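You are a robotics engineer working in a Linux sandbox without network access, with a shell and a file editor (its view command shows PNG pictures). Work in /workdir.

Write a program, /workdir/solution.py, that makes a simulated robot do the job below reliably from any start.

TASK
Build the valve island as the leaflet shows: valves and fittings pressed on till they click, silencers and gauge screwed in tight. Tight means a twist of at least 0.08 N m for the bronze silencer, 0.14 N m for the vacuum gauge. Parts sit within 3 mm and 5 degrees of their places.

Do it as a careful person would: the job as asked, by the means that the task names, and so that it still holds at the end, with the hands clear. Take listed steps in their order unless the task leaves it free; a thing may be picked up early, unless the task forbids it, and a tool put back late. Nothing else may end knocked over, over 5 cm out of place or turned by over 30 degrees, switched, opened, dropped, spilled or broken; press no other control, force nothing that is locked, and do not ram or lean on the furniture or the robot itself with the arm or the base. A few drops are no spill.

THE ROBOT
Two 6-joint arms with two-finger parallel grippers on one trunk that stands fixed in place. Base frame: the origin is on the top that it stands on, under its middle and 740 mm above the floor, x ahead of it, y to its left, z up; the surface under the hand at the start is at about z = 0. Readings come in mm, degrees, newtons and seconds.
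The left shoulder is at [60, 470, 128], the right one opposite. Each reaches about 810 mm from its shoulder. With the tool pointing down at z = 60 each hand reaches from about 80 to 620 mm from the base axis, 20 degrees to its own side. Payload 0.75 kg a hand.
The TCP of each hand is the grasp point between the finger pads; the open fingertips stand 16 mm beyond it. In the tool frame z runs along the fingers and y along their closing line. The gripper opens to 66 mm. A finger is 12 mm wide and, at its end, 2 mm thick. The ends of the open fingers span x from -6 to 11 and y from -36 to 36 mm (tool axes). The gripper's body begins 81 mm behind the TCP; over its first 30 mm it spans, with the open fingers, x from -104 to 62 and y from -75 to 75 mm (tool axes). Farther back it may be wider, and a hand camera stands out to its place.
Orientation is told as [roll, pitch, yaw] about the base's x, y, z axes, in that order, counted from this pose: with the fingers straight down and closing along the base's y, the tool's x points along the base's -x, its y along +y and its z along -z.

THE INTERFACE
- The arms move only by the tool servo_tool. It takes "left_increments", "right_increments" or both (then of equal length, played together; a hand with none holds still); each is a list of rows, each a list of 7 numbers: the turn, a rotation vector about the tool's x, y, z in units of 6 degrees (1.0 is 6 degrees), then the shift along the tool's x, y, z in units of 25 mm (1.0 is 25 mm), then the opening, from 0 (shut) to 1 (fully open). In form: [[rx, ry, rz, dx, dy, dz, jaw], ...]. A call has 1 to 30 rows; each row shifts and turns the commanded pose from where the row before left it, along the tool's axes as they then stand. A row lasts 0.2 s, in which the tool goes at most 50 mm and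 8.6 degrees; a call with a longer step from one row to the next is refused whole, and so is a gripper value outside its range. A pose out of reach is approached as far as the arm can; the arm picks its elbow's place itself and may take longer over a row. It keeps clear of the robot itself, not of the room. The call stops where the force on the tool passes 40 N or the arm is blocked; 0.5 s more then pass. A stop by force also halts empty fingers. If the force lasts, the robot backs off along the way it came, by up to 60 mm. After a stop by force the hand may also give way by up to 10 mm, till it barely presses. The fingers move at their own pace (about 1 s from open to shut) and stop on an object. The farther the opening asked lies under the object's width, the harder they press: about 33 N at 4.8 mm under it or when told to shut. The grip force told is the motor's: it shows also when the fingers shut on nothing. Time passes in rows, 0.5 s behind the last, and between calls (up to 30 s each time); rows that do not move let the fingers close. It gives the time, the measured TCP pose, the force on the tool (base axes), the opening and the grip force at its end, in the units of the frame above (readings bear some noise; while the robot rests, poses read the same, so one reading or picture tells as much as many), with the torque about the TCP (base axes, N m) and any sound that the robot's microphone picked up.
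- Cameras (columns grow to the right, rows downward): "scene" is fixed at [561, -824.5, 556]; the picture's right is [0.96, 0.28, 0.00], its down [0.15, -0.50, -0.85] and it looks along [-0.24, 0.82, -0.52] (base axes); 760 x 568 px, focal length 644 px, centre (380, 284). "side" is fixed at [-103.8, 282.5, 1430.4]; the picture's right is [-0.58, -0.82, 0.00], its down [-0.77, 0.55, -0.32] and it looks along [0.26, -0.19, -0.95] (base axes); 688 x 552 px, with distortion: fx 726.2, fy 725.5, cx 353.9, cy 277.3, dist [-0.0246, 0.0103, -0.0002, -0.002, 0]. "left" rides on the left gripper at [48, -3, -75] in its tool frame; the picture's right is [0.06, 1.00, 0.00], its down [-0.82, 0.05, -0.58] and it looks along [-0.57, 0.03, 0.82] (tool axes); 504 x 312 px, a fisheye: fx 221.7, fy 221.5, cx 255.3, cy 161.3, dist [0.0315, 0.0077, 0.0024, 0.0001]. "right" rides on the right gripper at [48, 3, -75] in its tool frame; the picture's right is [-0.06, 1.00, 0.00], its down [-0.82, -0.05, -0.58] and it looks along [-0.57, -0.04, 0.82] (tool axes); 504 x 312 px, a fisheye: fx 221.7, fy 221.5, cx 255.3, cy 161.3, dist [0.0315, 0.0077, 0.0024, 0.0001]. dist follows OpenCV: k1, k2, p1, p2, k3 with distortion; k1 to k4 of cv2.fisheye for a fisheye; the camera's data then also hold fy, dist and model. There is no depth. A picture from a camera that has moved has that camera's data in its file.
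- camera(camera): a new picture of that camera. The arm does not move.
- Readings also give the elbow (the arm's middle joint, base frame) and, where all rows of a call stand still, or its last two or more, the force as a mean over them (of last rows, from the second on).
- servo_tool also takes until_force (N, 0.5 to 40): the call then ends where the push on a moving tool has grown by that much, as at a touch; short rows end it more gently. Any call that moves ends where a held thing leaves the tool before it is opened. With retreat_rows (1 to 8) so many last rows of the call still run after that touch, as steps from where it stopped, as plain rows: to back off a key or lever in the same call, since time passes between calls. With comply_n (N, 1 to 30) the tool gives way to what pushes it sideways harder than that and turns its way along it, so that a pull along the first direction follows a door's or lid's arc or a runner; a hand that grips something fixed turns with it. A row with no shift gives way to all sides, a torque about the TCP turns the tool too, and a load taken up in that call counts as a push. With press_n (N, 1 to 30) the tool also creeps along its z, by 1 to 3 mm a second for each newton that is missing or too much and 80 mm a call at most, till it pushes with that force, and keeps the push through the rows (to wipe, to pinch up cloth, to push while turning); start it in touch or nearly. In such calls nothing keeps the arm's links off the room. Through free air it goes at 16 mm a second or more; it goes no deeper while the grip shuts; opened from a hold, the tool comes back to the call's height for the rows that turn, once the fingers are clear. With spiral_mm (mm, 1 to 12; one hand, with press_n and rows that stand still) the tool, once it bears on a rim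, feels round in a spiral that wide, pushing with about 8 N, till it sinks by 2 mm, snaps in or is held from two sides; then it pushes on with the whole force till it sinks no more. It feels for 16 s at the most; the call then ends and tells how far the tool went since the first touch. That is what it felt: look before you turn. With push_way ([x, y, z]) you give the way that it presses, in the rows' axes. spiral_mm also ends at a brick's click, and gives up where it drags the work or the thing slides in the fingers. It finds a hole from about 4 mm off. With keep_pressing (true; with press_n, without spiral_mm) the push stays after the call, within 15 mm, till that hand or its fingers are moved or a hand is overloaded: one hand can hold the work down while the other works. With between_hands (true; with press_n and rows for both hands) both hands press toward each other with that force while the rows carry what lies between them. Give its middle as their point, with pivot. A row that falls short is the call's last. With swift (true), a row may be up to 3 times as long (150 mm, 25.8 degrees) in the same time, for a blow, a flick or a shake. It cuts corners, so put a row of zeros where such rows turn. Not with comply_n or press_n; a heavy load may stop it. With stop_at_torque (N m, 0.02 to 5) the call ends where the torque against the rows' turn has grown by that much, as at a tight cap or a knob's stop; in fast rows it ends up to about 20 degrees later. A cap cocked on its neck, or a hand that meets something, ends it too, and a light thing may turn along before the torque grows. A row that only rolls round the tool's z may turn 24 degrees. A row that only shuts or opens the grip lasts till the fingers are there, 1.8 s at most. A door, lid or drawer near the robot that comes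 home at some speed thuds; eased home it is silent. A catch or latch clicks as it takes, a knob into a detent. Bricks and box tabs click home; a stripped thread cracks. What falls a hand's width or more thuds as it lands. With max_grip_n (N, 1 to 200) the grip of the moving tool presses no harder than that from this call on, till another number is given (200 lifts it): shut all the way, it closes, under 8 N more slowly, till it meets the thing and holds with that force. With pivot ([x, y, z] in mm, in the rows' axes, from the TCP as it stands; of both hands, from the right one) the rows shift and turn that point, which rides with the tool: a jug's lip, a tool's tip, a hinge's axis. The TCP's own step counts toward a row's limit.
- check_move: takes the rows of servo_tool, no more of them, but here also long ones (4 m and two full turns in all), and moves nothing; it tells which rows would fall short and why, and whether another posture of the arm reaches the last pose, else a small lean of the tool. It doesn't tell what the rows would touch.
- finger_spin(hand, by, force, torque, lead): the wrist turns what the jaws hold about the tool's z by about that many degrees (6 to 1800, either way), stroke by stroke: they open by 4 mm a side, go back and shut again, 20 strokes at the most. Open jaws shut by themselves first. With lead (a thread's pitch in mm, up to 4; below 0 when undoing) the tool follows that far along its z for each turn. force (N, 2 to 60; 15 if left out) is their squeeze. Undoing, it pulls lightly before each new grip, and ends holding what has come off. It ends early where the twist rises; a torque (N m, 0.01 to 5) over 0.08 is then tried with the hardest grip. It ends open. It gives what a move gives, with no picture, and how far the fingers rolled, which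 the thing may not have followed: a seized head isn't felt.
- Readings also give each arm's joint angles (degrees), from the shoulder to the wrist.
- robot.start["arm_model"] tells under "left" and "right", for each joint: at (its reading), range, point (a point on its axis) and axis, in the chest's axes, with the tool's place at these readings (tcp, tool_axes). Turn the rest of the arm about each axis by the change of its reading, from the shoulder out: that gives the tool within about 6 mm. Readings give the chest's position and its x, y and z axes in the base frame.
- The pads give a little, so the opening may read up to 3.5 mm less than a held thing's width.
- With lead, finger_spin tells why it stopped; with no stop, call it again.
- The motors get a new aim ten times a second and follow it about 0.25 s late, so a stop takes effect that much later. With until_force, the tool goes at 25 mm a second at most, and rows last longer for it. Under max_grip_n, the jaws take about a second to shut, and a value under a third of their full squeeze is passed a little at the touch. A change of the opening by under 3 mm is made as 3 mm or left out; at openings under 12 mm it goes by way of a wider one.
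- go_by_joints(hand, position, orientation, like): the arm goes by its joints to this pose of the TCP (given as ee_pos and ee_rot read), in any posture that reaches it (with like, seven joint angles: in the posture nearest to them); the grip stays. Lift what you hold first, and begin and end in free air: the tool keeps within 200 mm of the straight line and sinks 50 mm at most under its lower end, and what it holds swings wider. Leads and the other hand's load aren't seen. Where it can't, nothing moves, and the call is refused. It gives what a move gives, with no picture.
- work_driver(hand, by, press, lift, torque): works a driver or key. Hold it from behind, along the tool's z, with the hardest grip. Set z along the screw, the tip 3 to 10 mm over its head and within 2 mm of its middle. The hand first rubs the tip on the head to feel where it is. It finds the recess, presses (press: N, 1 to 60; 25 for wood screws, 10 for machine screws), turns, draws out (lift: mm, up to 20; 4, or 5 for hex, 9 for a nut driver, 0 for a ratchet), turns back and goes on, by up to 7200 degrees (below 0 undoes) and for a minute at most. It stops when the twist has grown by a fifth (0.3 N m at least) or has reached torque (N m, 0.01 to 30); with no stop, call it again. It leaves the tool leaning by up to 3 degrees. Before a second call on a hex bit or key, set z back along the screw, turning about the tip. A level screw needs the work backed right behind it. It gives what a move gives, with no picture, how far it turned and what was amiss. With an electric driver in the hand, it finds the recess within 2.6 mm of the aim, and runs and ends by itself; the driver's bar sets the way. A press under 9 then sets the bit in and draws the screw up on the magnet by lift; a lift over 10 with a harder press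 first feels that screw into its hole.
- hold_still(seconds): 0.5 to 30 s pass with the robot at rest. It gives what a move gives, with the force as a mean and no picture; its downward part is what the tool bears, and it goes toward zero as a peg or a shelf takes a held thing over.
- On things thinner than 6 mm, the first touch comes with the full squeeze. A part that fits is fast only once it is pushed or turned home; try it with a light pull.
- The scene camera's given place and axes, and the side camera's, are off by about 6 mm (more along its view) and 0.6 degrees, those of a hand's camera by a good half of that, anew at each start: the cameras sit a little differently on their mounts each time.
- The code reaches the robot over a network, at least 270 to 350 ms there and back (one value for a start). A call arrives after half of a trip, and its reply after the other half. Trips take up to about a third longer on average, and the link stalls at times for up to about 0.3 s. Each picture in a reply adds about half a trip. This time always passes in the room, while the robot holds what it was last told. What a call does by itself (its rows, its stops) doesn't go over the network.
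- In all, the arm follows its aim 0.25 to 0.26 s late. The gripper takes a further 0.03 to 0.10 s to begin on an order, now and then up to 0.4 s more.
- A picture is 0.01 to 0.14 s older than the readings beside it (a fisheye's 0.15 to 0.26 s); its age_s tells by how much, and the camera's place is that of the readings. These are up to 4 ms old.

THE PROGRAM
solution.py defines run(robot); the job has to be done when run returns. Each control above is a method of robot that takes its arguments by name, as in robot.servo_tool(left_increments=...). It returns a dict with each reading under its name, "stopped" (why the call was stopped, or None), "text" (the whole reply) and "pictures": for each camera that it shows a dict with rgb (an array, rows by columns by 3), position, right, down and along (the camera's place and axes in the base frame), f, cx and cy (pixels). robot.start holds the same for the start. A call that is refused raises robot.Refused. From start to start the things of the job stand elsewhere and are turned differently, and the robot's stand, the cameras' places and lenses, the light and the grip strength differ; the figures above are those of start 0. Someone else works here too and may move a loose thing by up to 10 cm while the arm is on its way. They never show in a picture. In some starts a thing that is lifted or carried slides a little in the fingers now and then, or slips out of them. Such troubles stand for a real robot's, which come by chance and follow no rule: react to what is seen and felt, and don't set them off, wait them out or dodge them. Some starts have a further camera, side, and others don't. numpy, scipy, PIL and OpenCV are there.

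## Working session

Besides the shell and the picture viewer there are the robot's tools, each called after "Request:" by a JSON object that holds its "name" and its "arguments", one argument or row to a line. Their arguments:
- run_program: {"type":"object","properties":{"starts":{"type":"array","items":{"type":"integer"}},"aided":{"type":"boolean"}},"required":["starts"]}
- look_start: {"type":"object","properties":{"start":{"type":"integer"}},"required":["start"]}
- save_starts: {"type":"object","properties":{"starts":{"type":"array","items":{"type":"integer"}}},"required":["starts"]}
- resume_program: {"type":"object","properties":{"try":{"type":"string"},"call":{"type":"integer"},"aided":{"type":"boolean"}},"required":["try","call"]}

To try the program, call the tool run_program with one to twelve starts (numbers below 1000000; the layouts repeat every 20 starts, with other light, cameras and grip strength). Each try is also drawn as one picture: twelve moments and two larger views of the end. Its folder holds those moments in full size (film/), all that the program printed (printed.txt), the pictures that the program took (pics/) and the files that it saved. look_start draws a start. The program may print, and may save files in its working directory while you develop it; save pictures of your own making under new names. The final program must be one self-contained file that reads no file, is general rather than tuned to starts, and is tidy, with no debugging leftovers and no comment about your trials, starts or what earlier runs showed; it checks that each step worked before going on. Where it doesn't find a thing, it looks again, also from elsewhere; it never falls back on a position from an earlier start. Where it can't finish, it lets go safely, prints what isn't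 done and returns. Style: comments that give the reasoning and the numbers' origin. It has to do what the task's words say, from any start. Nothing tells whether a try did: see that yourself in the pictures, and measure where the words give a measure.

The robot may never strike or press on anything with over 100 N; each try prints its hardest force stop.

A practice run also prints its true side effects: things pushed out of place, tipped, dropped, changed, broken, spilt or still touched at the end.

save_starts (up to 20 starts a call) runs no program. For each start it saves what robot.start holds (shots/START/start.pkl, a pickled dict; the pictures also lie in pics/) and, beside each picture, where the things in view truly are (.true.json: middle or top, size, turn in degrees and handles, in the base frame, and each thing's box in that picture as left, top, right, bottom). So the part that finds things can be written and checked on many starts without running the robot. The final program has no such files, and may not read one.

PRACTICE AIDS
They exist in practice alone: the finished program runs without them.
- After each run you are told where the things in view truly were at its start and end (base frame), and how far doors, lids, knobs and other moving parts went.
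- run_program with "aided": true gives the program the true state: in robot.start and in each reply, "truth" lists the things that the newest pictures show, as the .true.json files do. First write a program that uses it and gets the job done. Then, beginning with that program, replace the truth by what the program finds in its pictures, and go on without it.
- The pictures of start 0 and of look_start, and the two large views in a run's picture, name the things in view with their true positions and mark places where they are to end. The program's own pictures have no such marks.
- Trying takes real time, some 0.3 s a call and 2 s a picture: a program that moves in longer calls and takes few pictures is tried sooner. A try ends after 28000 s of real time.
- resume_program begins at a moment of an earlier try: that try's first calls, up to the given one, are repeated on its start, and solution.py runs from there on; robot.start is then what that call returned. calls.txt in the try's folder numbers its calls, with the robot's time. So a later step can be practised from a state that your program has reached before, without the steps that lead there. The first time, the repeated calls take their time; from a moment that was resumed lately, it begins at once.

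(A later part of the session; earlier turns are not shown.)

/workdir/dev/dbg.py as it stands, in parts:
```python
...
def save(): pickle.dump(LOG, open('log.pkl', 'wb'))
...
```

Request:
{"name": "run_program", "arguments": {
  "starts": [72,73,74,75,76,77,78,79,80,81]
}}

```text
start 72: the program ran to its end; ended at 2306 s after 1215 calls; force stops 0; side effects: none; picture: runs/024_start72/film.png
truly, at the start (base frame, mm): manifold block middle [395.0, -56.0, 25.0], turned -83.0 degrees; valve seal middle [409.0, 340.0, 18.0], turned -88.0 degrees; valve seal middle [411.0, 284.0, 18.0], turned -88.0 degrees; valve seal middle [413.0, 228.0, 18.0], turned -88.0 degrees; valve seal middle [416.0, 172.0, 18.0], turned -88.0 degrees; solenoid valve middle [373.0, -472.0, 19.0], turned -176.0 degrees; push-in fitting middle [486.0, 347.0, 10.0], turned -37.0 degrees; solenoid valve middle [377.0, -308.0, 19.0], turned 68.0 degrees; push-in fitting middle [245.0, 181.0, 16.0], turned 103.0 degrees; solenoid valve middle [459.0, -483.0, 19.0], turned -86.0 degrees; push-in fitting middle [247.0, 243.0, 16.0], turned 97.0 degrees; solenoid valve middle [224.0, -351.0, 18.0], turned -176.0 degrees; push-in fitting middle [468.0, 155.0, 16.0], turned 127.0 degrees; bronze silencer middle [482.0, -309.0, 18.0], turned -42.0 degrees; bronze silencer middle [224.0, -485.0, 10.0], turned 21.0 degrees; vacuum gauge middle [221.0, -280.0, 19.0], turned -141.0 degrees
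truly, at the end (base frame, mm): manifold block middle [395.0, -56.0, 25.0], turned -83.0 degrees; valve seal middle [404.0, 11.0, 37.0], turned -83.0 degrees; valve seal middle [421.0, -119.0, 37.0], turned 97.0 degrees; valve seal middle [410.0, -32.0, 37.0], turned -83.0 degrees; valve seal middle [416.0, -76.0, 37.0], turned -83.0 degrees; solenoid valve middle [421.0, -120.0, 66.0], turned -83.0 degrees; push-in fitting middle [351.0, 5.0, 41.0], turned -155.0 degrees; solenoid valve middle [410.0, -33.0, 66.0], turned -83.0 degrees; push-in fitting middle [367.0, -126.0, 41.0], turned 139.0 degrees; solenoid valve middle [404.0, 11.0, 66.0], turned -82.0 degrees; push-in fitting middle [362.0, -83.0, 41.0], turned -178.0 degrees; solenoid valve middle [415.0, -76.0, 66.0], turned -82.0 degrees; push-in fitting middle [356.0, -39.0, 41.0], turned 127.0 degrees; bronze silencer middle [407.0, 68.0, 50.0], turned 82.0 degrees; bronze silencer middle [352.0, 61.0, 50.0], turned 127.0 degrees; vacuum gauge middle [410.0, -177.0, 48.0], turned -129.0 degrees
Trouble: a solenoid valve has turned too far in the fingers.
The valve island is built.

start 73: the program ran to its end; ended at 2368 s after 1248 calls; force stops 0; side effects: none; picture: runs/024_start73/film.png
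truly, at the start (base frame, mm): manifold block middle [410.0, -23.0, 25.0], turned -89.0 degrees; valve seal middle [415.0, 388.0, 18.0], turned -87.0 degrees; valve seal middle [418.0, 332.0, 18.0], turned -87.0 degrees; valve seal middle [421.0, 276.0, 18.0], turned -87.0 degrees; valve seal middle [423.0, 220.0, 18.0], turned -87.0 degrees; solenoid valve middle [498.0, -285.0, 19.0], turned -7.0 degrees; push-in fitting middle [352.0, 221.0, 16.0], turned 32.0 degrees; solenoid valve middle [370.0, -289.0, 19.0], turned -136.0 degrees; push-in fitting middle [430.0, 177.0, 10.0], turned -89.0 degrees; solenoid valve middle [278.0, -240.0, 19.0], turned 96.0 degrees; push-in fitting middle [476.0, 372.0, 16.0], turned -142.0 degrees; solenoid valve middle [270.0, -312.0, 19.0], turned -117.0 degrees; push-in fitting middle [194.0, 284.0, 8.0], turned -39.0 degrees; bronze silencer middle [373.0, -454.0, 14.0], turned 145.0 degrees; bronze silencer middle [535.0, -391.0, 10.0], turned -8.0 degrees; vacuum gauge middle [224.0, -401.0, 21.0], turned -52.0 degrees
truly, at the end (base frame, mm): manifold block middle [410.0, -23.0, 25.0], turned -89.0 degrees; valve seal middle [426.0, 44.0, 37.0], turned -89.0 degrees; valve seal middle [428.0, 0.0, 37.0], turned -89.0 degrees; valve seal middle [428.0, -44.0, 37.0], turned -89.0 degrees; valve seal middle [429.0, -88.0, 37.0], turned -89.0 degrees; solenoid valve middle [427.0, -1.0, 66.0], turned -89.0 degrees; push-in fitting middle [373.0, -2.0, 41.0], turned 157.0 degrees; solenoid valve middle [426.0, 43.0, 66.0], turned -88.0 degrees; push-in fitting middle [372.0, 42.0, 41.0], turned -170.0 degrees; solenoid valve middle [428.0, -45.0, 66.0], turned -89.0 degrees; push-in fitting middle [374.0, -46.0, 41.0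], turned -163.0 degrees; solenoid valve middle [429.0, -89.0, 66.0], turned -89.0 degrees; push-in fitting middle [375.0, -90.0, 41.0], turned 116.0 degrees; bronze silencer middle [435.0, 100.0, 50.0], turned 118.0 degrees; bronze silencer middle [379.0, 99.0, 50.0], turned -60.0 degrees; vacuum gauge middle [412.0, -145.0, 48.0], turned -48.0 degrees
The valve island is built.

start 74: the program ran to its end; ended at 2060 s after 1150 calls; force stops 0; side effects: none; picture: runs/024_start74/film.png
truly, at the start (base frame, mm): manifold block middle [358.0, 32.0, 25.0], turned -82.0 degrees; valve seal middle [408.0, 450.0, 18.0], turned -85.0 degrees; valve seal middle [412.0, 394.0, 18.0], turned -85.0 degrees; valve seal middle [417.0, 338.0, 18.0], turned -85.0 degrees; valve seal middle [421.0, 282.0, 18.0], turned -85.0 degrees; solenoid valve middle [372.0, -189.0, 19.0], turned 67.0 degrees; push-in fitting middle [273.0, 385.0, 16.0], turned 104.0 degrees; solenoid valve middle [637.0, -334.0, 11.0], turned -174.0 degrees; push-in fitting middle [466.0, 378.0, 16.0], turned 179.0 degrees; solenoid valve middle [523.0, -233.0, 16.0], turned 0.0 degrees; push-in fitting middle [342.0, 299.0, 16.0], turned 25.0 degrees; solenoid valve middle [231.0, -247.0, 18.0], turned -180.0 degrees; push-in fitting middle [362.0, 265.0, 16.0], turned -116.0 degrees; bronze silencer middle [310.0, -237.0, 18.0], turned 80.0 degrees; bronze silencer middle [483.0, -420.0, 10.0], turned -84.0 degrees; vacuum gauge middle [381.0, -352.0, 29.0], turned -84.0 degrees
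truly, at the end (base frame, mm): manifold block middle [358.0, 32.0, 25.0], turned -82.0 degrees; valve seal middle [366.0, 100.0, 37.0], turned -81.0 degrees; valve seal middle [372.0, 57.0, 37.0], turned -81.0 degrees; valve seal middle [379.0, 13.0, 37.0], turned 97.0 degrees; valve seal middle [386.0, -30.0, 37.0], turned -82.0 degrees; solenoid valve middle [379.0, 13.0, 66.0], turned -80.0 degrees; push-in fitting middle [312.0, 92.0, 41.0], turned 128.0 degrees; solenoid valve middle [385.0, -31.0, 66.0], turned -82.0 degrees; push-in fitting middle [332.0, -38.0, 41.0], turned 173.0 degrees; solenoid valve middle [372.0, 57.0, 66.0], turned -80.0 degrees; push-in fitting middle [319.0, 49.0, 41.0], turned 163.0 degrees; solenoid valve middle [366.0, 100.0, 66.0], turned -81.0 degrees; push-in fitting middle [325.0, 5.0, 41.0], turned -143.0 degrees; bronze silencer middle [368.0, 157.0, 50.0], turned -66.0 degrees; bronze silencer middle [312.0, 149.0, 50.0], turned -34.0 degrees; vacuum gauge middle [375.0, -88.0, 48.0], turned -65.0 degrees
Trouble: a solenoid valve is not where it was.
The valve island is built.

start 75: the program ran to its end; ended at 2035 s after 1088 calls; force stops 0; side effects: none; picture: runs/024_start75/film.png
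truly, at the start (base frame, mm): manifold block middle [412.0, -75.0, 25.0], turned -88.0 degrees; valve seal middle [430.0, 333.0, 18.0], turned -90.0 degrees; valve seal middle [430.0, 277.0, 18.0], turned -90.0 degrees; valve seal middle [430.0, 221.0, 18.0], turned -90.0 degrees; valve seal middle [430.0, 165.0, 18.0], turned -90.0 degrees; solenoid valve middle [466.0, -325.0, 19.0], turned -39.0 degrees; push-in fitting middle [351.0, 381.0, 10.0], turned 72.0 degrees; solenoid valve middle [239.0, -469.0, 19.0], turned 180.0 degrees; push-in fitting middle [376.0, 332.0, 16.0], turned -55.0 degrees; solenoid valve middle [287.0, -296.0, 19.0], turned -53.0 degrees; push-in fitting middle [244.0, 242.0, 16.0], turned 93.0 degrees; solenoid valve middle [495.0, -390.0, 19.0], turned 28.0 degrees; push-in fitting middle [539.0, 252.0, 8.0], turned -131.0 degrees; bronze silencer middle [263.0, -352.0, 18.0], turned -14.0 degrees; bronze silencer middle [356.0, -292.0, 18.0], turned -27.0 degrees; vacuum gauge middle [372.0, -479.0, 29.0], turned 106.0 degrees
truly, at the end (base frame, mm): manifold block middle [412.0, -75.0, 25.0], turned -88.0 degrees; valve seal middle [433.0, -140.0, 37.0], turned 92.0 degrees; valve seal middle [431.0, -96.0, 37.0], turned 92.0 degrees; valve seal middle [429.0, -52.0, 37.0], turned -88.0 degrees; valve seal middle [428.0, -8.0, 37.0], turned -89.0 degrees; solenoid valve middle [429.0, -52.0, 66.0], turned -88.0 degrees; push-in fitting middle [379.0, -142.0, 41.0], turned 126.0 degrees; solenoid valve middle [428.0, -8.0, 66.0], turned -86.0 degrees; push-in fitting middle [375.0, -54.0, 41.0], turned 176.0 degrees; solenoid valve middle [433.0, -140.0, 66.0], turned -87.0 degrees; push-in fitting middle [377.0, -98.0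, 41.0], turned 157.0 degrees; solenoid valve middle [431.0, -96.0, 66.0], turned -87.0 degrees; push-in fitting middle [374.0, -10.0, 41.0], turned 88.0 degrees; bronze silencer middle [379.0, 46.0, 50.0], turned 107.0 degrees; bronze silencer middle [435.0, 48.0, 50.0], turned 94.0 degrees; vacuum gauge middle [417.0, -197.0, 48.0], turned 96.0 degrees
The valve island is built.

start 76: the program ran to its end; ended at 2096 s after 1150 calls; force stops 0; side effects: none; picture: runs/024_start76/film.png
truly, at the start (base frame, mm): manifold block middle [399.0, -49.0, 25.0], turned -91.0 degrees; valve seal middle [413.0, 337.0, 18.0], turned -90.0 degrees; valve seal middle [413.0, 281.0, 18.0], turned -90.0 degrees; valve seal middle [413.0, 225.0, 18.0], turned -90.0 degrees; valve seal middle [412.0, 169.0, 18.0], turned -90.0 degrees; solenoid valve middle [228.0, -350.0, 19.0], turned 104.0 degrees; push-in fitting middle [265.0, 195.0, 16.0], turned 10.0 degrees; solenoid valve middle [540.0, -353.0, 11.0], turned -50.0 degrees; push-in fitting middle [277.0, 68.0, 8.0], turned -91.0 degrees; solenoid valve middle [419.0, -364.0, 19.0], turned 140.0 degrees; push-in fitting middle [231.0, 138.0, 16.0], turned 90.0 degrees; solenoid valve middle [348.0, -309.0, 19.0], turned -46.0 degrees; push-in fitting middle [258.0, 281.0, 16.0], turned 83.0 degrees; bronze silencer middle [285.0, -501.0, 10.0], turned 66.0 degrees; bronze silencer middle [387.0, -451.0, 18.0], turned -8.0 degrees; vacuum gauge middle [483.0, -450.0, 21.0], turned -44.0 degrees
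truly, at the end (base frame, mm): manifold block middle [399.0, -49.0, 25.0], turned -91.0 degrees; valve seal middle [416.0, -115.0, 37.0], turned -90.0 degrees; valve seal middle [418.0, 16.0, 37.0], turned -91.0 degrees; valve seal middle [416.0, -71.0, 37.0], turned 89.0 degrees; solenoid valve middle [417.0, -28.0, 66.0], turned -90.0 degrees; push-in fitting middle [362.0, -71.0, 41.0], turned 131.0 degrees; solenoid valve middle [418.0, 16.0, 66.0], turned -91.0 degrees; push-in fitting middle [364.0, 17.0, 41.0], turned 75.0 degrees; solenoid valve middle [415.0, -116.0, 66.0], turned -91.0 degrees; push-in fitting middle [361.0, -115.0, 41.0], turned 145.0 degrees; solenoid valve middle [416.0, -72.0, 66.0], turned -91.0 degrees; push-in fitting middle [363.0, -27.0, 41.0], turned -164.0 degrees; bronze silencer middle [373.0, 73.0, 50.0], turned 15.0 degrees; bronze silencer middle [429.0, 72.0, 50.0], turned -29.0 degrees; vacuum gauge middle [396.0, -171.0, 48.0], turned -58.0 degrees; yellow hose plug middle [282.0, 442.0, 15.0], turned -178.0 degrees
The valve island is built.

start 77: the program ran to its end; ended at 2463 s after 1269 calls; force stops 0; side effects: none; picture: runs/024_start77/film.png
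truly, at the start (base frame, mm): manifold block middle [368.0, 95.0, 25.0], turned -95.0 degrees; valve seal middle [420.0, 497.0, 18.0], turned -91.0 degrees; valve seal middle [419.0, 441.0, 18.0], turned -91.0 degrees; valve seal middle [417.0, 385.0, 18.0], turned -91.0 degrees; valve seal middle [416.0, 329.0, 18.0], turned -91.0 degrees; solenoid valve middle [507.0, -231.0, 18.0], turned 0.0 degrees; push-in fitting middle [465.0, 329.0, 16.0], turned 71.0 degrees; solenoid valve middle [439.0, -327.0, 19.0], turned -57.0 degrees; push-in fitting middle [496.0, 454.0, 10.0], turned -4.0 degrees; solenoid valve middle [408.0, -199.0, 19.0], turned 150.0 degrees; push-in fitting middle [320.0, 349.0, 16.0], turned 67.0 degrees; solenoid valve middle [335.0, -258.0, 19.0], turned -47.0 degrees; push-in fitting middle [505.0, 346.0, 8.0], turned -37.0 degrees; bronze silencer middle [399.0, -97.0, 16.0], turned 13.0 degrees; bronze silencer middle [265.0, -158.0, 18.0], turned -119.0 degrees; vacuum gauge middle [262.0, -335.0, 29.0], turned 27.0 degrees
truly, at the end (base frame, mm): manifold block middle [368.0, 95.0, 25.0], turned -95.0 degrees; valve seal middle [384.0, 72.0, 37.0], turned -95.0 degrees; valve seal middle [387.0, 116.0, 37.0], turned -94.0 degrees; valve seal middle [391.0, 159.0, 37.0], turned -94.0 degrees; valve seal middle [381.0, 28.0, 37.0], turned -95.0 degrees; solenoid valve middle [380.0, 28.0, 66.0], turned -95.0 degrees; push-in fitting middle [326.0, 32.0, 41.0], turned -132.0 degrees; solenoid valve middle [387.0, 115.0, 66.0], turned -94.0 degrees; push-in fitting middle [330.0, 76.0, 41.0], turned -169.0 degrees; solenoid valve middle [391.0, 159.0, 66.0], turned -94.0 degrees; push-in fitting middle [337.0, 164.0, 41.0],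 turned 120.0 degrees; solenoid valve middle [384.0, 71.0, 66.0], turned -95.0 degrees; push-in fitting middle [334.0, 120.0, 41.0], turned -168.0 degrees; bronze silencer middle [350.0, 219.0, 50.0], turned 144.0 degrees; bronze silencer middle [406.0, 214.0, 50.0], turned -31.0 degrees; vacuum gauge middle [357.0, -26.0, 48.0], turned 154.0 degrees
Trouble: a solenoid valve is not where it was.
Trouble: the arm was stopped on its way.
Trouble: the arm was stopped on its way.
The valve island is built.

start 78: the program ran to its end; ended at 2052 s after 1109 calls; force stops 0; side effects: none; picture: runs/024_start78/film.png
truly, at the start (base frame, mm): manifold block middle [396.0, -55.0, 25.0], turned -89.0 degrees; valve seal middle [430.0, 333.0, 18.0], turned -90.0 degrees; valve seal middle [430.0, 277.0, 18.0], turned -90.0 degrees; valve seal middle [430.0, 221.0, 18.0], turned -90.0 degrees; valve seal middle [430.0, 165.0, 18.0], turned -90.0 degrees; solenoid valve middle [458.0, -304.0, 19.0], turned -128.0 degrees; push-in fitting middle [376.0, 186.0, 16.0], turned -149.0 degrees; solenoid valve middle [265.0, -363.0, 19.0], turned -8.0 degrees; push-in fitting middle [253.0, 179.0, 16.0], turned 175.0 degrees; solenoid valve middle [411.0, -375.0, 19.0], turned 126.0 degrees; push-in fitting middle [329.0, 305.0, 16.0], turned 107.0 degrees; solenoid valve middle [547.0, -363.0, 11.0], turned -156.0 degrees; push-in fitting middle [277.0, 252.0, 16.0], turned -53.0 degrees; bronze silencer middle [489.0, -443.0, 18.0], turned -149.0 degrees; bronze silencer middle [376.0, -454.0, 18.0], turned 116.0 degrees; vacuum gauge middle [267.0, -268.0, 29.0], turned 175.0 degrees
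truly, at the end (base frame, mm): manifold block middle [396.0, -55.0, 25.0], turned -89.0 degrees; valve seal middle [413.0, 12.0, 37.0], turned -88.0 degrees; valve seal middle [416.0, -120.0, 37.0], turned 91.0 degrees; valve seal middle [414.0, -32.0, 37.0], turned -89.0 degrees; valve seal middle [415.0, -77.0, 37.0], turned -89.0 degrees; solenoid valve middle [415.0, -77.0, 66.0], turned -89.0 degrees; push-in fitting middle [362.0, -122.0, 41.0], turned 169.0 degrees; solenoid valve middle [413.0, 11.0, 66.0], turned -89.0 degrees; push-in fitting middle [361.0, -78.0, 41.0], turned -171.0 degrees; solenoid valve middle [414.0, -33.0, 66.0], turned -88.0 degrees; push-in fitting middle [359.0, 10.0, 41.0], turned -155.0 degrees; solenoid valve middle [416.0, -121.0, 66.0], turned -89.0 degrees; push-in fitting middle [360.0, -34.0, 41.0], turned -143.0 degrees; bronze silencer middle [366.0, 66.0, 50.0], turned 91.0 degrees; bronze silencer middle [422.0, 68.0, 50.0], turned 92.0 degrees; vacuum gauge middle [399.0, -177.0, 48.0], turned -172.0 degrees
The valve island is built.

start 79: the program ran to its end; ended at 2095 s after 1178 calls; force stops 0; side effects: none; picture: runs/024_start79/film.png
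truly, at the start (base frame, mm): manifold block middle [363.0, 44.0, 25.0], turned -85.0 degrees; valve seal middle [414.0, 442.0, 18.0], turned -88.0 degrees; valve seal middle [416.0, 386.0, 18.0], turned -88.0 degrees; valve seal middle [417.0, 330.0, 18.0], turned -88.0 degrees; valve seal middle [419.0, 274.0, 18.0], turned -88.0 degrees; solenoid valve middle [234.0, -222.0, 18.0], turned 180.0 degrees; push-in fitting middle [484.0, 201.0, 8.0], turned -80.0 degrees; solenoid valve middle [508.0, -368.0, 18.0], turned 0.0 degrees; push-in fitting middle [210.0, 419.0, 9.0], turned -136.0 degrees; solenoid valve middle [285.0, -303.0, 19.0], turned -114.0 degrees; push-in fitting middle [250.0, 327.0, 16.0], turned -152.0 degrees; solenoid valve middle [416.0, -385.0, 19.0], turned -91.0 degrees; push-in fitting middle [176.0, 291.0, 8.0], turned 139.0 degrees; bronze silencer middle [284.0, -174.0, 18.0], turned 95.0 degrees; bronze silencer middle [511.0, -240.0, 14.0], turned -102.0 degrees; vacuum gauge middle [310.0, -386.0, 29.0], turned -107.0 degrees
truly, at the end (base frame, mm): manifold block middle [362.0, 44.0, 25.0], turned -85.0 degrees; valve seal middle [378.0, 67.0, 37.0], turned -84.0 degrees; valve seal middle [382.0, 24.0, 37.0], turned -85.0 degrees; valve seal middle [386.0, -20.0, 37.0], turned 95.0 degrees; valve seal middle [374.0, 111.0, 37.0], turned -84.0 degrees; solenoid valve middle [374.0, 111.0, 66.0], turned -85.0 degrees; push-in fitting middle [325.0, 63.0, 41.0], turned 150.0 degrees; solenoid valve middle [378.0, 68.0, 66.0], turned -84.0 degrees; push-in fitting middle [329.0, 19.0, 41.0], turned -171.0 degrees; solenoid valve middle [382.0, 24.0, 66.0], turned -84.0 degrees; push-in fitting middle [320.0, 107.0, 41.0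], turned -153.0 degrees; solenoid valve middle [386.0, -20.0, 66.0], turned -84.0 degrees; push-in fitting middle [333.0, -25.0, 41.0], turned -45.0 degrees; bronze silencer middle [379.0, 168.0, 50.0], turned -39.0 degrees; bronze silencer middle [323.0, 163.0, 50.0], turned 173.0 degrees; vacuum gauge middle [374.0, -77.0, 48.0], turned -158.0 degrees
Trouble: a valve seal has turned too far in the fingers.
The valve island is built.

start 80: the program ran to its end; ended at 2166 s after 1186 calls; force stops 0; side effects: none; picture: runs/024_start80/film.png
truly, at the start (base frame, mm): manifold block middle [401.0, 42.0, 25.0], turned -88.0 degrees; valve seal middle [430.0, 433.0, 18.0], turned -90.0 degrees; valve seal middle [430.0, 377.0, 18.0], turned -90.0 degrees; valve seal middle [430.0, 321.0, 18.0], turned -90.0 degrees; valve seal middle [430.0, 265.0, 18.0], turned -90.0 degrees; solenoid valve middle [386.0, -184.0, 19.0], turned 108.0 degrees; push-in fitting middle [524.0, 449.0, 8.0], turned -91.0 degrees; solenoid valve middle [509.0, -233.0, 18.0], turned 0.0 degrees; push-in fitting middle [482.0, 253.0, 16.0], turned 174.0 degrees; solenoid valve middle [255.0, -334.0, 19.0], turned 99.0 degrees; push-in fitting middle [486.0, 345.0, 16.0], turned -112.0 degrees; solenoid valve middle [216.0, -250.0, 15.0], turned -180.0 degrees; push-in fitting middle [257.0, 304.0, 16.0], turned -142.0 degrees; bronze silencer middle [240.0, -172.0, 18.0], turned 76.0 degrees; bronze silencer middle [304.0, -169.0, 18.0], turned 170.0 degrees; vacuum gauge middle [533.0, -373.0, 21.0], turned 90.0 degrees
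truly, at the end (base frame, mm): manifold block middle [401.0, 42.0, 25.0], turned -88.0 degrees; valve seal middle [417.0, 108.0, 37.0], turned -88.0 degrees; valve seal middle [421.0, 21.0, 37.0], turned -88.0 degrees; valve seal middle [419.0, 65.0, 37.0], turned -88.0 degrees; valve seal middle [422.0, -23.0, 37.0], turned -89.0 degrees; solenoid valve middle [418.0, 65.0, 66.0], turned -88.0 degrees; push-in fitting middle [364.0, 63.0, 41.0], turned -157.0 degrees; solenoid valve middle [422.0, -23.0, 66.0], turned -88.0 degrees; push-in fitting middle [362.0, 107.0, 41.0], turned 175.0 degrees; solenoid valve middle [416.0, 109.0, 66.0], turned -86.0 degrees; push-in fitting middle [366.0, 19.0, 41.0], turned -143.0 degrees; solenoid valve middle [420.0, 21.0, 66.0], turned -88.0 degrees; push-in fitting middle [368.0, -25.0, 41.0], turned -157.0 degrees; bronze silencer middle [368.0, 163.0, 50.0], turned 152.0 degrees; bronze silencer middle [424.0, 165.0, 50.0], turned -13.0 degrees; vacuum gauge middle [406.0, -80.0, 48.0], turned -162.0 degrees
Trouble: the arm can't come near.
The valve island is built.

start 81: the program ran to its end; ended at 2552 s after 1370 calls; force stops 0; side effects: none; picture: runs/024_start81/film.png
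truly, at the start (base frame, mm): manifold block middle [417.0, 74.0, 25.0], turned -91.0 degrees; valve seal middle [414.0, 491.0, 18.0], turned -87.0 degrees; valve seal middle [418.0, 435.0, 18.0], turned -87.0 degrees; valve seal middle [421.0, 379.0, 18.0], turned -87.0 degrees; valve seal middle [425.0, 323.0, 18.0], turned -87.0 degrees; solenoid valve middle [487.0, -238.0, 19.0], turned 62.0 degrees; push-in fitting middle [239.0, 319.0, 16.0], turned 80.0 degrees; solenoid valve middle [532.0, -348.0, 14.0], turned -17.0 degrees; push-in fitting middle [275.0, 422.0, 16.0], turned 30.0 degrees; solenoid valve middle [240.0, -346.0, 19.0], turned -90.0 degrees; push-in fitting middle [278.0, 488.0, 16.0], turned 9.0 degrees; solenoid valve middle [492.0, -167.0, 19.0], turned 2.0 degrees; push-in fitting middle [354.0, 333.0, 16.0], turned -163.0 degrees; bronze silencer middle [289.0, -214.0, 18.0], turned -17.0 degrees; bronze silencer middle [214.0, -184.0, 10.0], turned 166.0 degrees; vacuum gauge middle [417.0, -322.0, 29.0], turned 1.0 degrees
truly, at the end (base frame, mm): manifold block middle [417.0, 73.0, 25.0], turned -91.0 degrees; valve seal middle [435.0, 51.0, 37.0], turned -91.0 degrees; valve seal middle [437.0, 139.0, 37.0], turned -92.0 degrees; valve seal middle [436.0, 95.0, 37.0], turned -92.0 degrees; valve seal middle [434.0, 7.0, 37.0], turned -92.0 degrees; solenoid valve middle [436.0, 95.0, 66.0], turned -91.0 degrees; push-in fitting middle [382.0, 96.0, 41.0], turned -159.0 degrees; solenoid valve middle [434.0, 7.0, 66.0], turned -91.0 degrees; push-in fitting middle [383.0, 140.0, 41.0], turned 179.0 degrees; solenoid valve middle [437.0, 139.0, 66.0], turned -91.0 degrees; push-in fitting middle [381.0, 52.0, 41.0], turned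 156.0 degrees; solenoid valve middle [435.0, 51.0, 66.0], turned -91.0 degrees; push-in fitting middle [380.0, 8.0, 41.0], turned -166.0 degrees; bronze silencer middle [392.0, 196.0, 50.0], turned -13.0 degrees; bronze silencer middle [448.0, 195.0, 50.0], turned 104.0 degrees; vacuum gauge middle [415.0, -49.0, 48.0], turned -2.0 degrees
Trouble: the arm can't come near.
Trouble: the arm can't come near.
Trouble: a bronze silencer is not on its seat.
The valve island is built.
```

View /workdir/runs/024_start76/film.png

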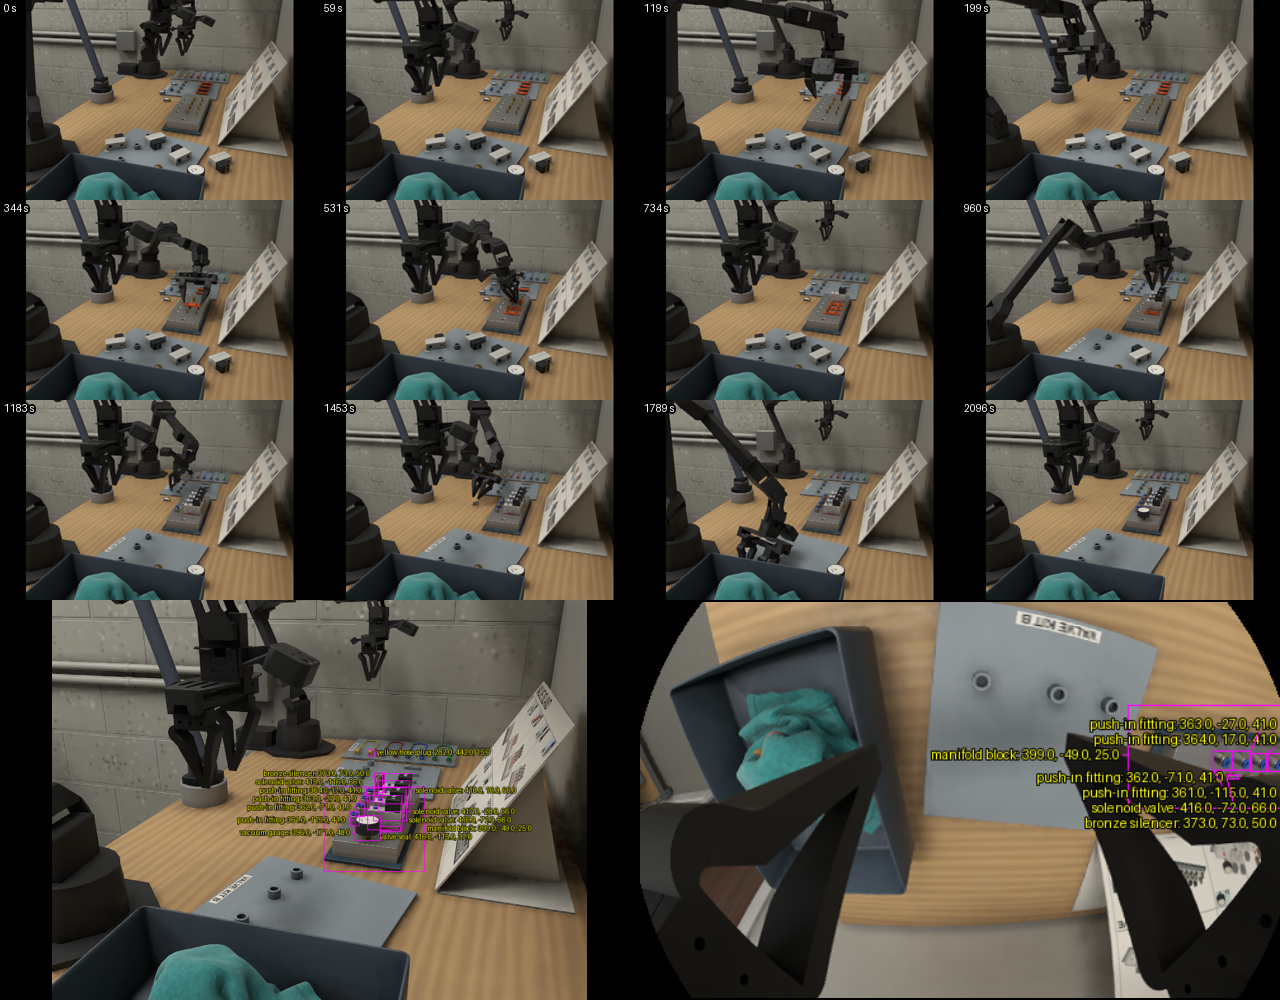

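```bash
cd /workdir; for s in 72 73 74 75 76 77 78 79 80 81; do echo "== $s"; cat runs/024_start$s/printed.txt | cut -c1-200; done; ls runs/024_start77; head -5 runs/024_start77/calls.txt | cut -c1-400; grep -n -i "stop\|block\|thud" runs/024_start77/calls.txt | cut -c1-300 | head -30
```

```text
== 72
Trouble: a solenoid valve has turned too far in the fingers.
The valve island is built.
== 73
The valve island is built.
== 74
Trouble: a solenoid valve is not where it was.
The valve island is built.
== 75
The valve island is built.
== 76
The valve island is built.
== 77
Trouble: a solenoid valve is not where it was.
Trouble: the arm was stopped on its way.
Trouble: the arm was stopped on its way.
The valve island is built.
== 78
The valve island is built.
== 79
Trouble: a valve seal has turned too far in the fingers.
The valve island is built.
== 80
Trouble: the arm can't come near.
The valve island is built.
== 81
Trouble: the arm can't come near.
Trouble: the arm can't come near.
Trouble: a bronze silencer is not on its seat.
The valve island is built.
calls.txt
film
film.png
pics
printed.txt
solution.py
1 0.2 s camera
2 0.9 s camera
3 28.6 s go_by_joints
4 29.8 s go_by_joints
5 34.1 s servo_tool
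```

```bash
cd /workdir && ls runs/024_start76/film runs/024_start77/film; ls runs/024_start77/pics | wc -l; ls runs/024_start77/pics | head; python3 - <<'EOF'
from PIL import Image
import glob
fs=sorted(glob.glob('runs/024_start76/film/*'))
im=Image.open(fs[6]); print(fs[6],im.size)
w,h=im.size
im.crop((int(w*.5),int(h*.35),int(w*.85),int(h*.75))).resize((1064,908),Image.LANCZOS).save('tmp/v76.png')
EOF
grep -n "stopped on its way" -B14 -A6 src/b_arm.py
```

```text
runs/024_start76/film:
00_0s.png
01_59s.png
02_119s.png
03_199s.png
04_344s.png
05_531s.png
06_734s.png
07_960s.png
08_1183s.png
09_1453s.png
10_1789s.png
11_2096s.png

runs/024_start77/film:
00_0s.png
01_71s.png
02_134s.png
03_225s.png
04_380s.png
05_584s.png
06_817s.png
07_1072s.png
08_1324s.png
09_1640s.png
10_2022s.png
11_2463s.png
508
000_left.json
000_left.png
000_right.json
000_right.png
000_scene.json
000_scene.png
000_side.json
000_side.png
001_left.json
001_left.png
runs/024_start76/film/06_734s.png (640, 400)
```

View /workdir/tmp/v76.png

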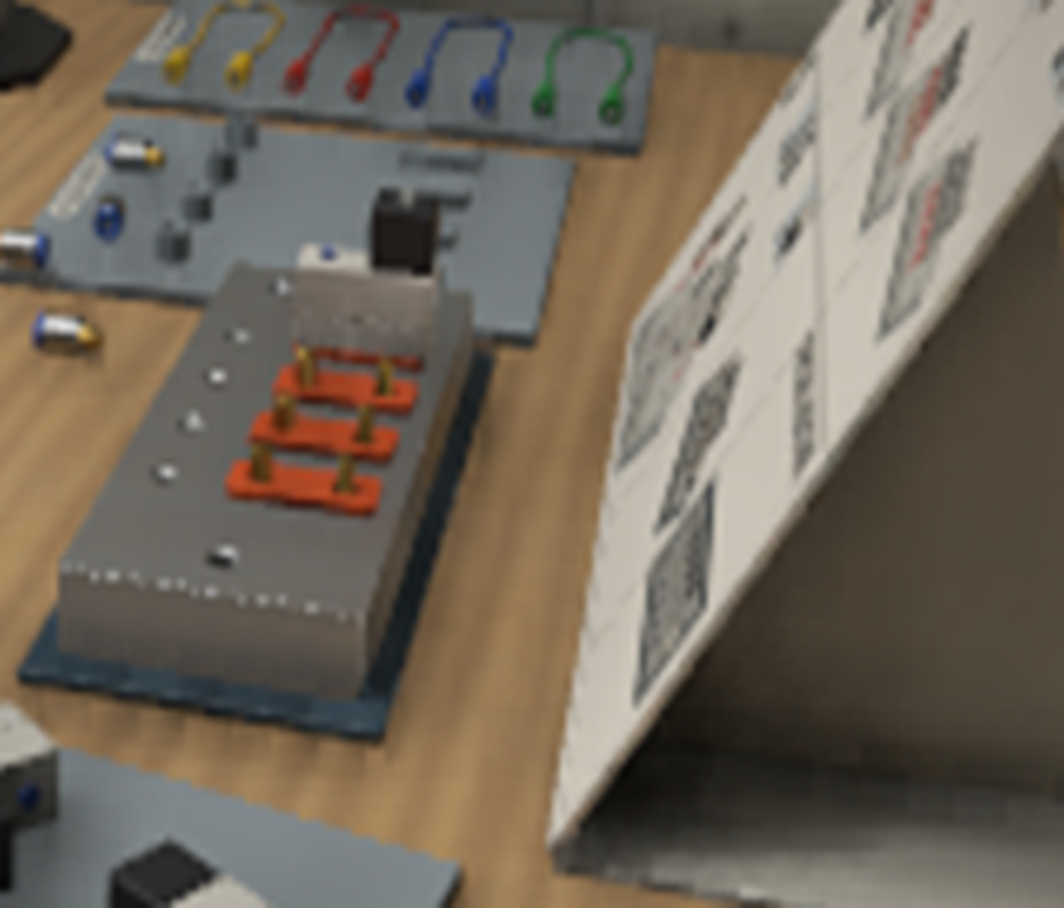

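View /workdir/runs/024_start77/film.png

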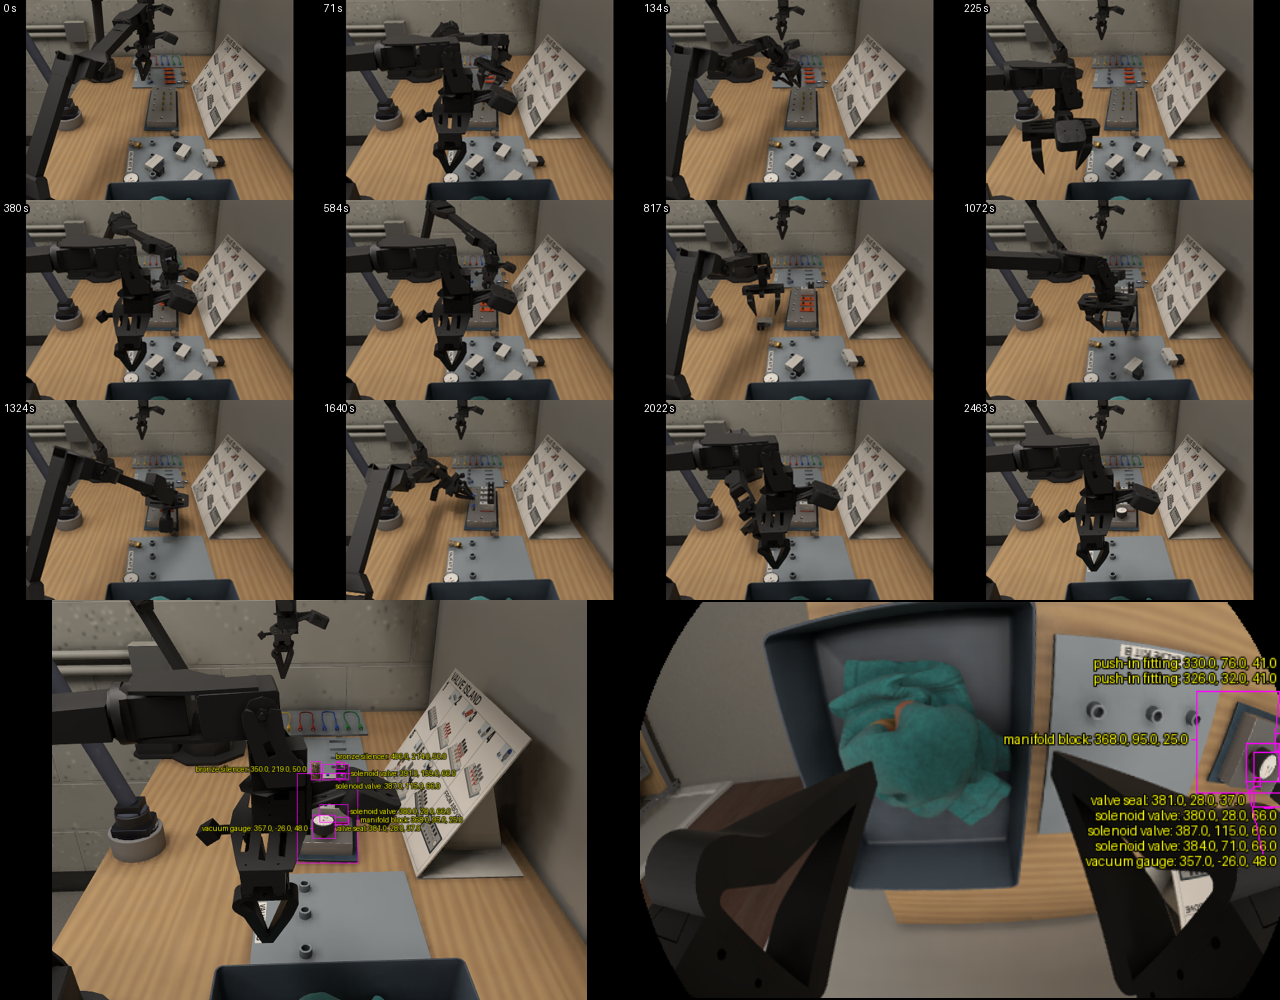

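```bash
cd /workdir && grep -n "on its way" -B22 -A4 src/*.py | cut -c1-170; grep -n "come near" -B25 -A3 src/*.py | cut -c1-170
```

```text
src/e_room.py-126-                    return way[:first > 0], way[1:], [goal] * (last > 0)
src/e_room.py-127-        # A hand that is right next to a wall can only be led away from it.
src/e_room.py-128-        start, end = (each[max(lift for lift in each if lift <= 110)] for each in above)
src/e_room.py-129-        for by in detours:
src/e_room.py-130-            if is_clear(start, by, self.ALONGSIDE, 3) and is_clear(end, by, self.ALONGSIDE, 3):
src/e_room.py-131-                print("      route escape")  #DBG
src/e_room.py-132-                return [start], [by, end], [goal]
src/e_room.py-133-        raise Trouble("no free way")
src/e_room.py-134-
src/e_room.py-135-    def travel(self, arm, goal, gap=None, load=None):
src/e_room.py-136-        """Takes an arm to goal. The fingers go to a new opening on the way, while the hand is up."""
src/e_room.py-137-        if not np.isfinite(goal).all():
src/e_room.py-138-            raise Trouble("a place is out of reach")
src/e_room.py-139-        changing = gap is not None and abs(gap - arm.gap) > 3
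src/e_room.py-140-        rise, cross, descend = self.route(arm, goal, [arm.gap, gap] if changing else [arm.gap], load)
src/e_room.py-141-        if changing:
src/e_room.py-142-            done = not rise or arm.swing(rise)
src/e_room.py-143-            arm.jaw = min(1.0, gap / FULL_GAP)
src/e_room.py-144-            done = done and arm.swing(cross, rest=2) and (not descend or arm.swing(descend, rest=1))
src/e_room.py-145-        else:
src/e_room.py-146-            done = arm.swing(rise + cross + descend, rest=1)
src/e_room.py-147-        if not done:
src/e_room.py:148:            raise Trouble("the arm was stopped on its way")
src/e_room.py-149-
src/e_room.py-150-    def free_spots(self, wishes):
src/e_room.py-151-        """For each wished place the nearest one with 70 mm of bare bench all round."""
src/e_room.py-152-        places = self.places()[::5, ::5].reshape(-1, 3)
--
src/j_job.py-127-            for _ in range(2):
src/j_job.py-128-                if np.linalg.norm(arm.funnel(raised(tool, kind.travel + 2), -UP, tip)[:2]) < 1:
src/j_job.py-129-                    break
src/j_job.py-130-            arm.heard.clear()
src/j_job.py-131-            arm.descend(raised(tool, kind.drop), UP, tip)
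src/j_job.py-132-            # A valve's pegs resist from their very tips, so only a push tells whether they have found their holes.
src/j_job.py-133-            if kind is VALVES:
src/j_job.py-134-                self.push(arm, tool, GRIP_HOLDS, inside)
src/j_job.py-135-            if miss()[2] > inside and kind is not SEALS:
src/j_job.py-136-                arm.relax()
src/j_job.py-137-                arm.seek(3 + attempt % 2)
src/j_job.py-138-                print("    after seek", miss(), arm.force)  #DBG
src/j_job.py-139-                tool = shift(*miss()[:2]) @ tool
src/j_job.py-140-                if kind is VALVES:
src/j_job.py-141-                    self.push(arm, tool, GRIP_HOLDS, inside)
src/j_job.py-142-            if kind is FITTINGS and miss()[2] < inside:
src/j_job.py-143-                self.push(arm, shift(*miss()[:2]) @ tool, GRIP_HOLDS)
src/j_job.py-144-            entered = miss()[2] < inside
src/j_job.py-145-            arm.relax()
src/j_job.py-146-            if "snap" in arm.heard or entered and kind not in (VALVES, FITTINGS):
src/j_job.py-147-                return "snap" in arm.heard
src/j_job.py-148-            if entered:
src/j_job.py:149:                # The hand may have sunk only because the part gave way in the fingers. But one that is on its way in
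src/j_job.py-150-                # (a valve with both holes, 16 mm from its middle) may be wedged, and is better pressed on than pulled.
src/j_job.py-151-                self.look_in_hand(move)
src/j_job.py-152-                off = inverse(goal) @ arm.tool @ move.held
src/j_job.py-153-                print("    no click", to_vector(off))  #DBG
src/b_arm.py-208-
src/b_arm.py-209-        The joints are springs. Just lowering the command would push sideways too, so each joint is wound up by the
src/b_arm.py-210-        torque that the push needs of it. Their stiffness (N m a radian) is measured from how far they give under a
src/b_arm.py-211-        push; the shoulder gives by a further 0.3 degrees.
src/b_arm.py-212-        """
src/b_arm.py-213-        q = self.joints_for(raised(tool, self.tool[2, 3] - tool[2, 3]))
src/b_arm.py-214-        torques = -force * np.degrees(jacobian(self.side, q + self.offset)[2]) / 1000
src/b_arm.py-215-        wound = np.degrees(torques / [230, 215, 325, 80, 115, 15]) + [0, 0.3, 0, 0, 0, 0]
src/b_arm.py-216-        command = q - self.trail(q, np.zeros(6)) + wound
src/b_arm.py-217-        return self.play(np.linspace(self.command, command, 3)[1:], rest=1)
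src/b_arm.py-218-
src/b_arm.py-219-    def funnel(self, tool, way, point=FINGERTIP, length=12.0):
src/b_arm.py-220-        """Brings a point of the tool exactly to its place, coming along way from about length mm off.
src/b_arm.py-221-
src/b_arm.py-222-        A joint that turns back must first cross its friction, which makes corrections on the spot futile. So the hand
src/b_arm.py-223-        comes in by ever smaller steps, each aimed anew, on the slant that best keeps the three big joints turning.
src/b_arm.py-224-        """
src/b_arm.py-225-        goal = apply(tool, point)
src/b_arm.py-226-        sides = unit(np.indices((5, 5)).reshape(2, -1).T - 2.0)
src/b_arm.py-227-        slants = np.array([length * (np.array([x, y, 0]) / 4 - way) for x, y in sides])
src/b_arm.py-228-        turns = np.linalg.solve(jacobian(self.side, self.joints_for(tool) + self.offset), np.c_[slants, 0 * slants].T)
src/b_arm.py-229-        slant = slants[np.argmax(np.nan_to_num(np.abs(turns[:3].T) * [2, 1, 1]).min(1))]
src/b_arm.py-230-        tools = np.array([shift(*slant * share) @ tool for share in (1.4, 1.4, 1.2, 1.0)])
src/b_arm.py-231-        self.resync()
src/b_arm.py-232-        if not np.isfinite(self.joints_for(tools)).all() or not self.follow(self.joints_for(tools)):
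src/b_arm.py:233:            raise Trouble("the arm can't come near")
src/b_arm.py-234-        for share in (0.65, 0.35, 0.15, 0.0):
src/b_arm.py-235-            if not self.nudge(goal + slant * share - apply(self.tool, point)):
src/b_arm.py-236-                raise Trouble("the arm was stopped")
```

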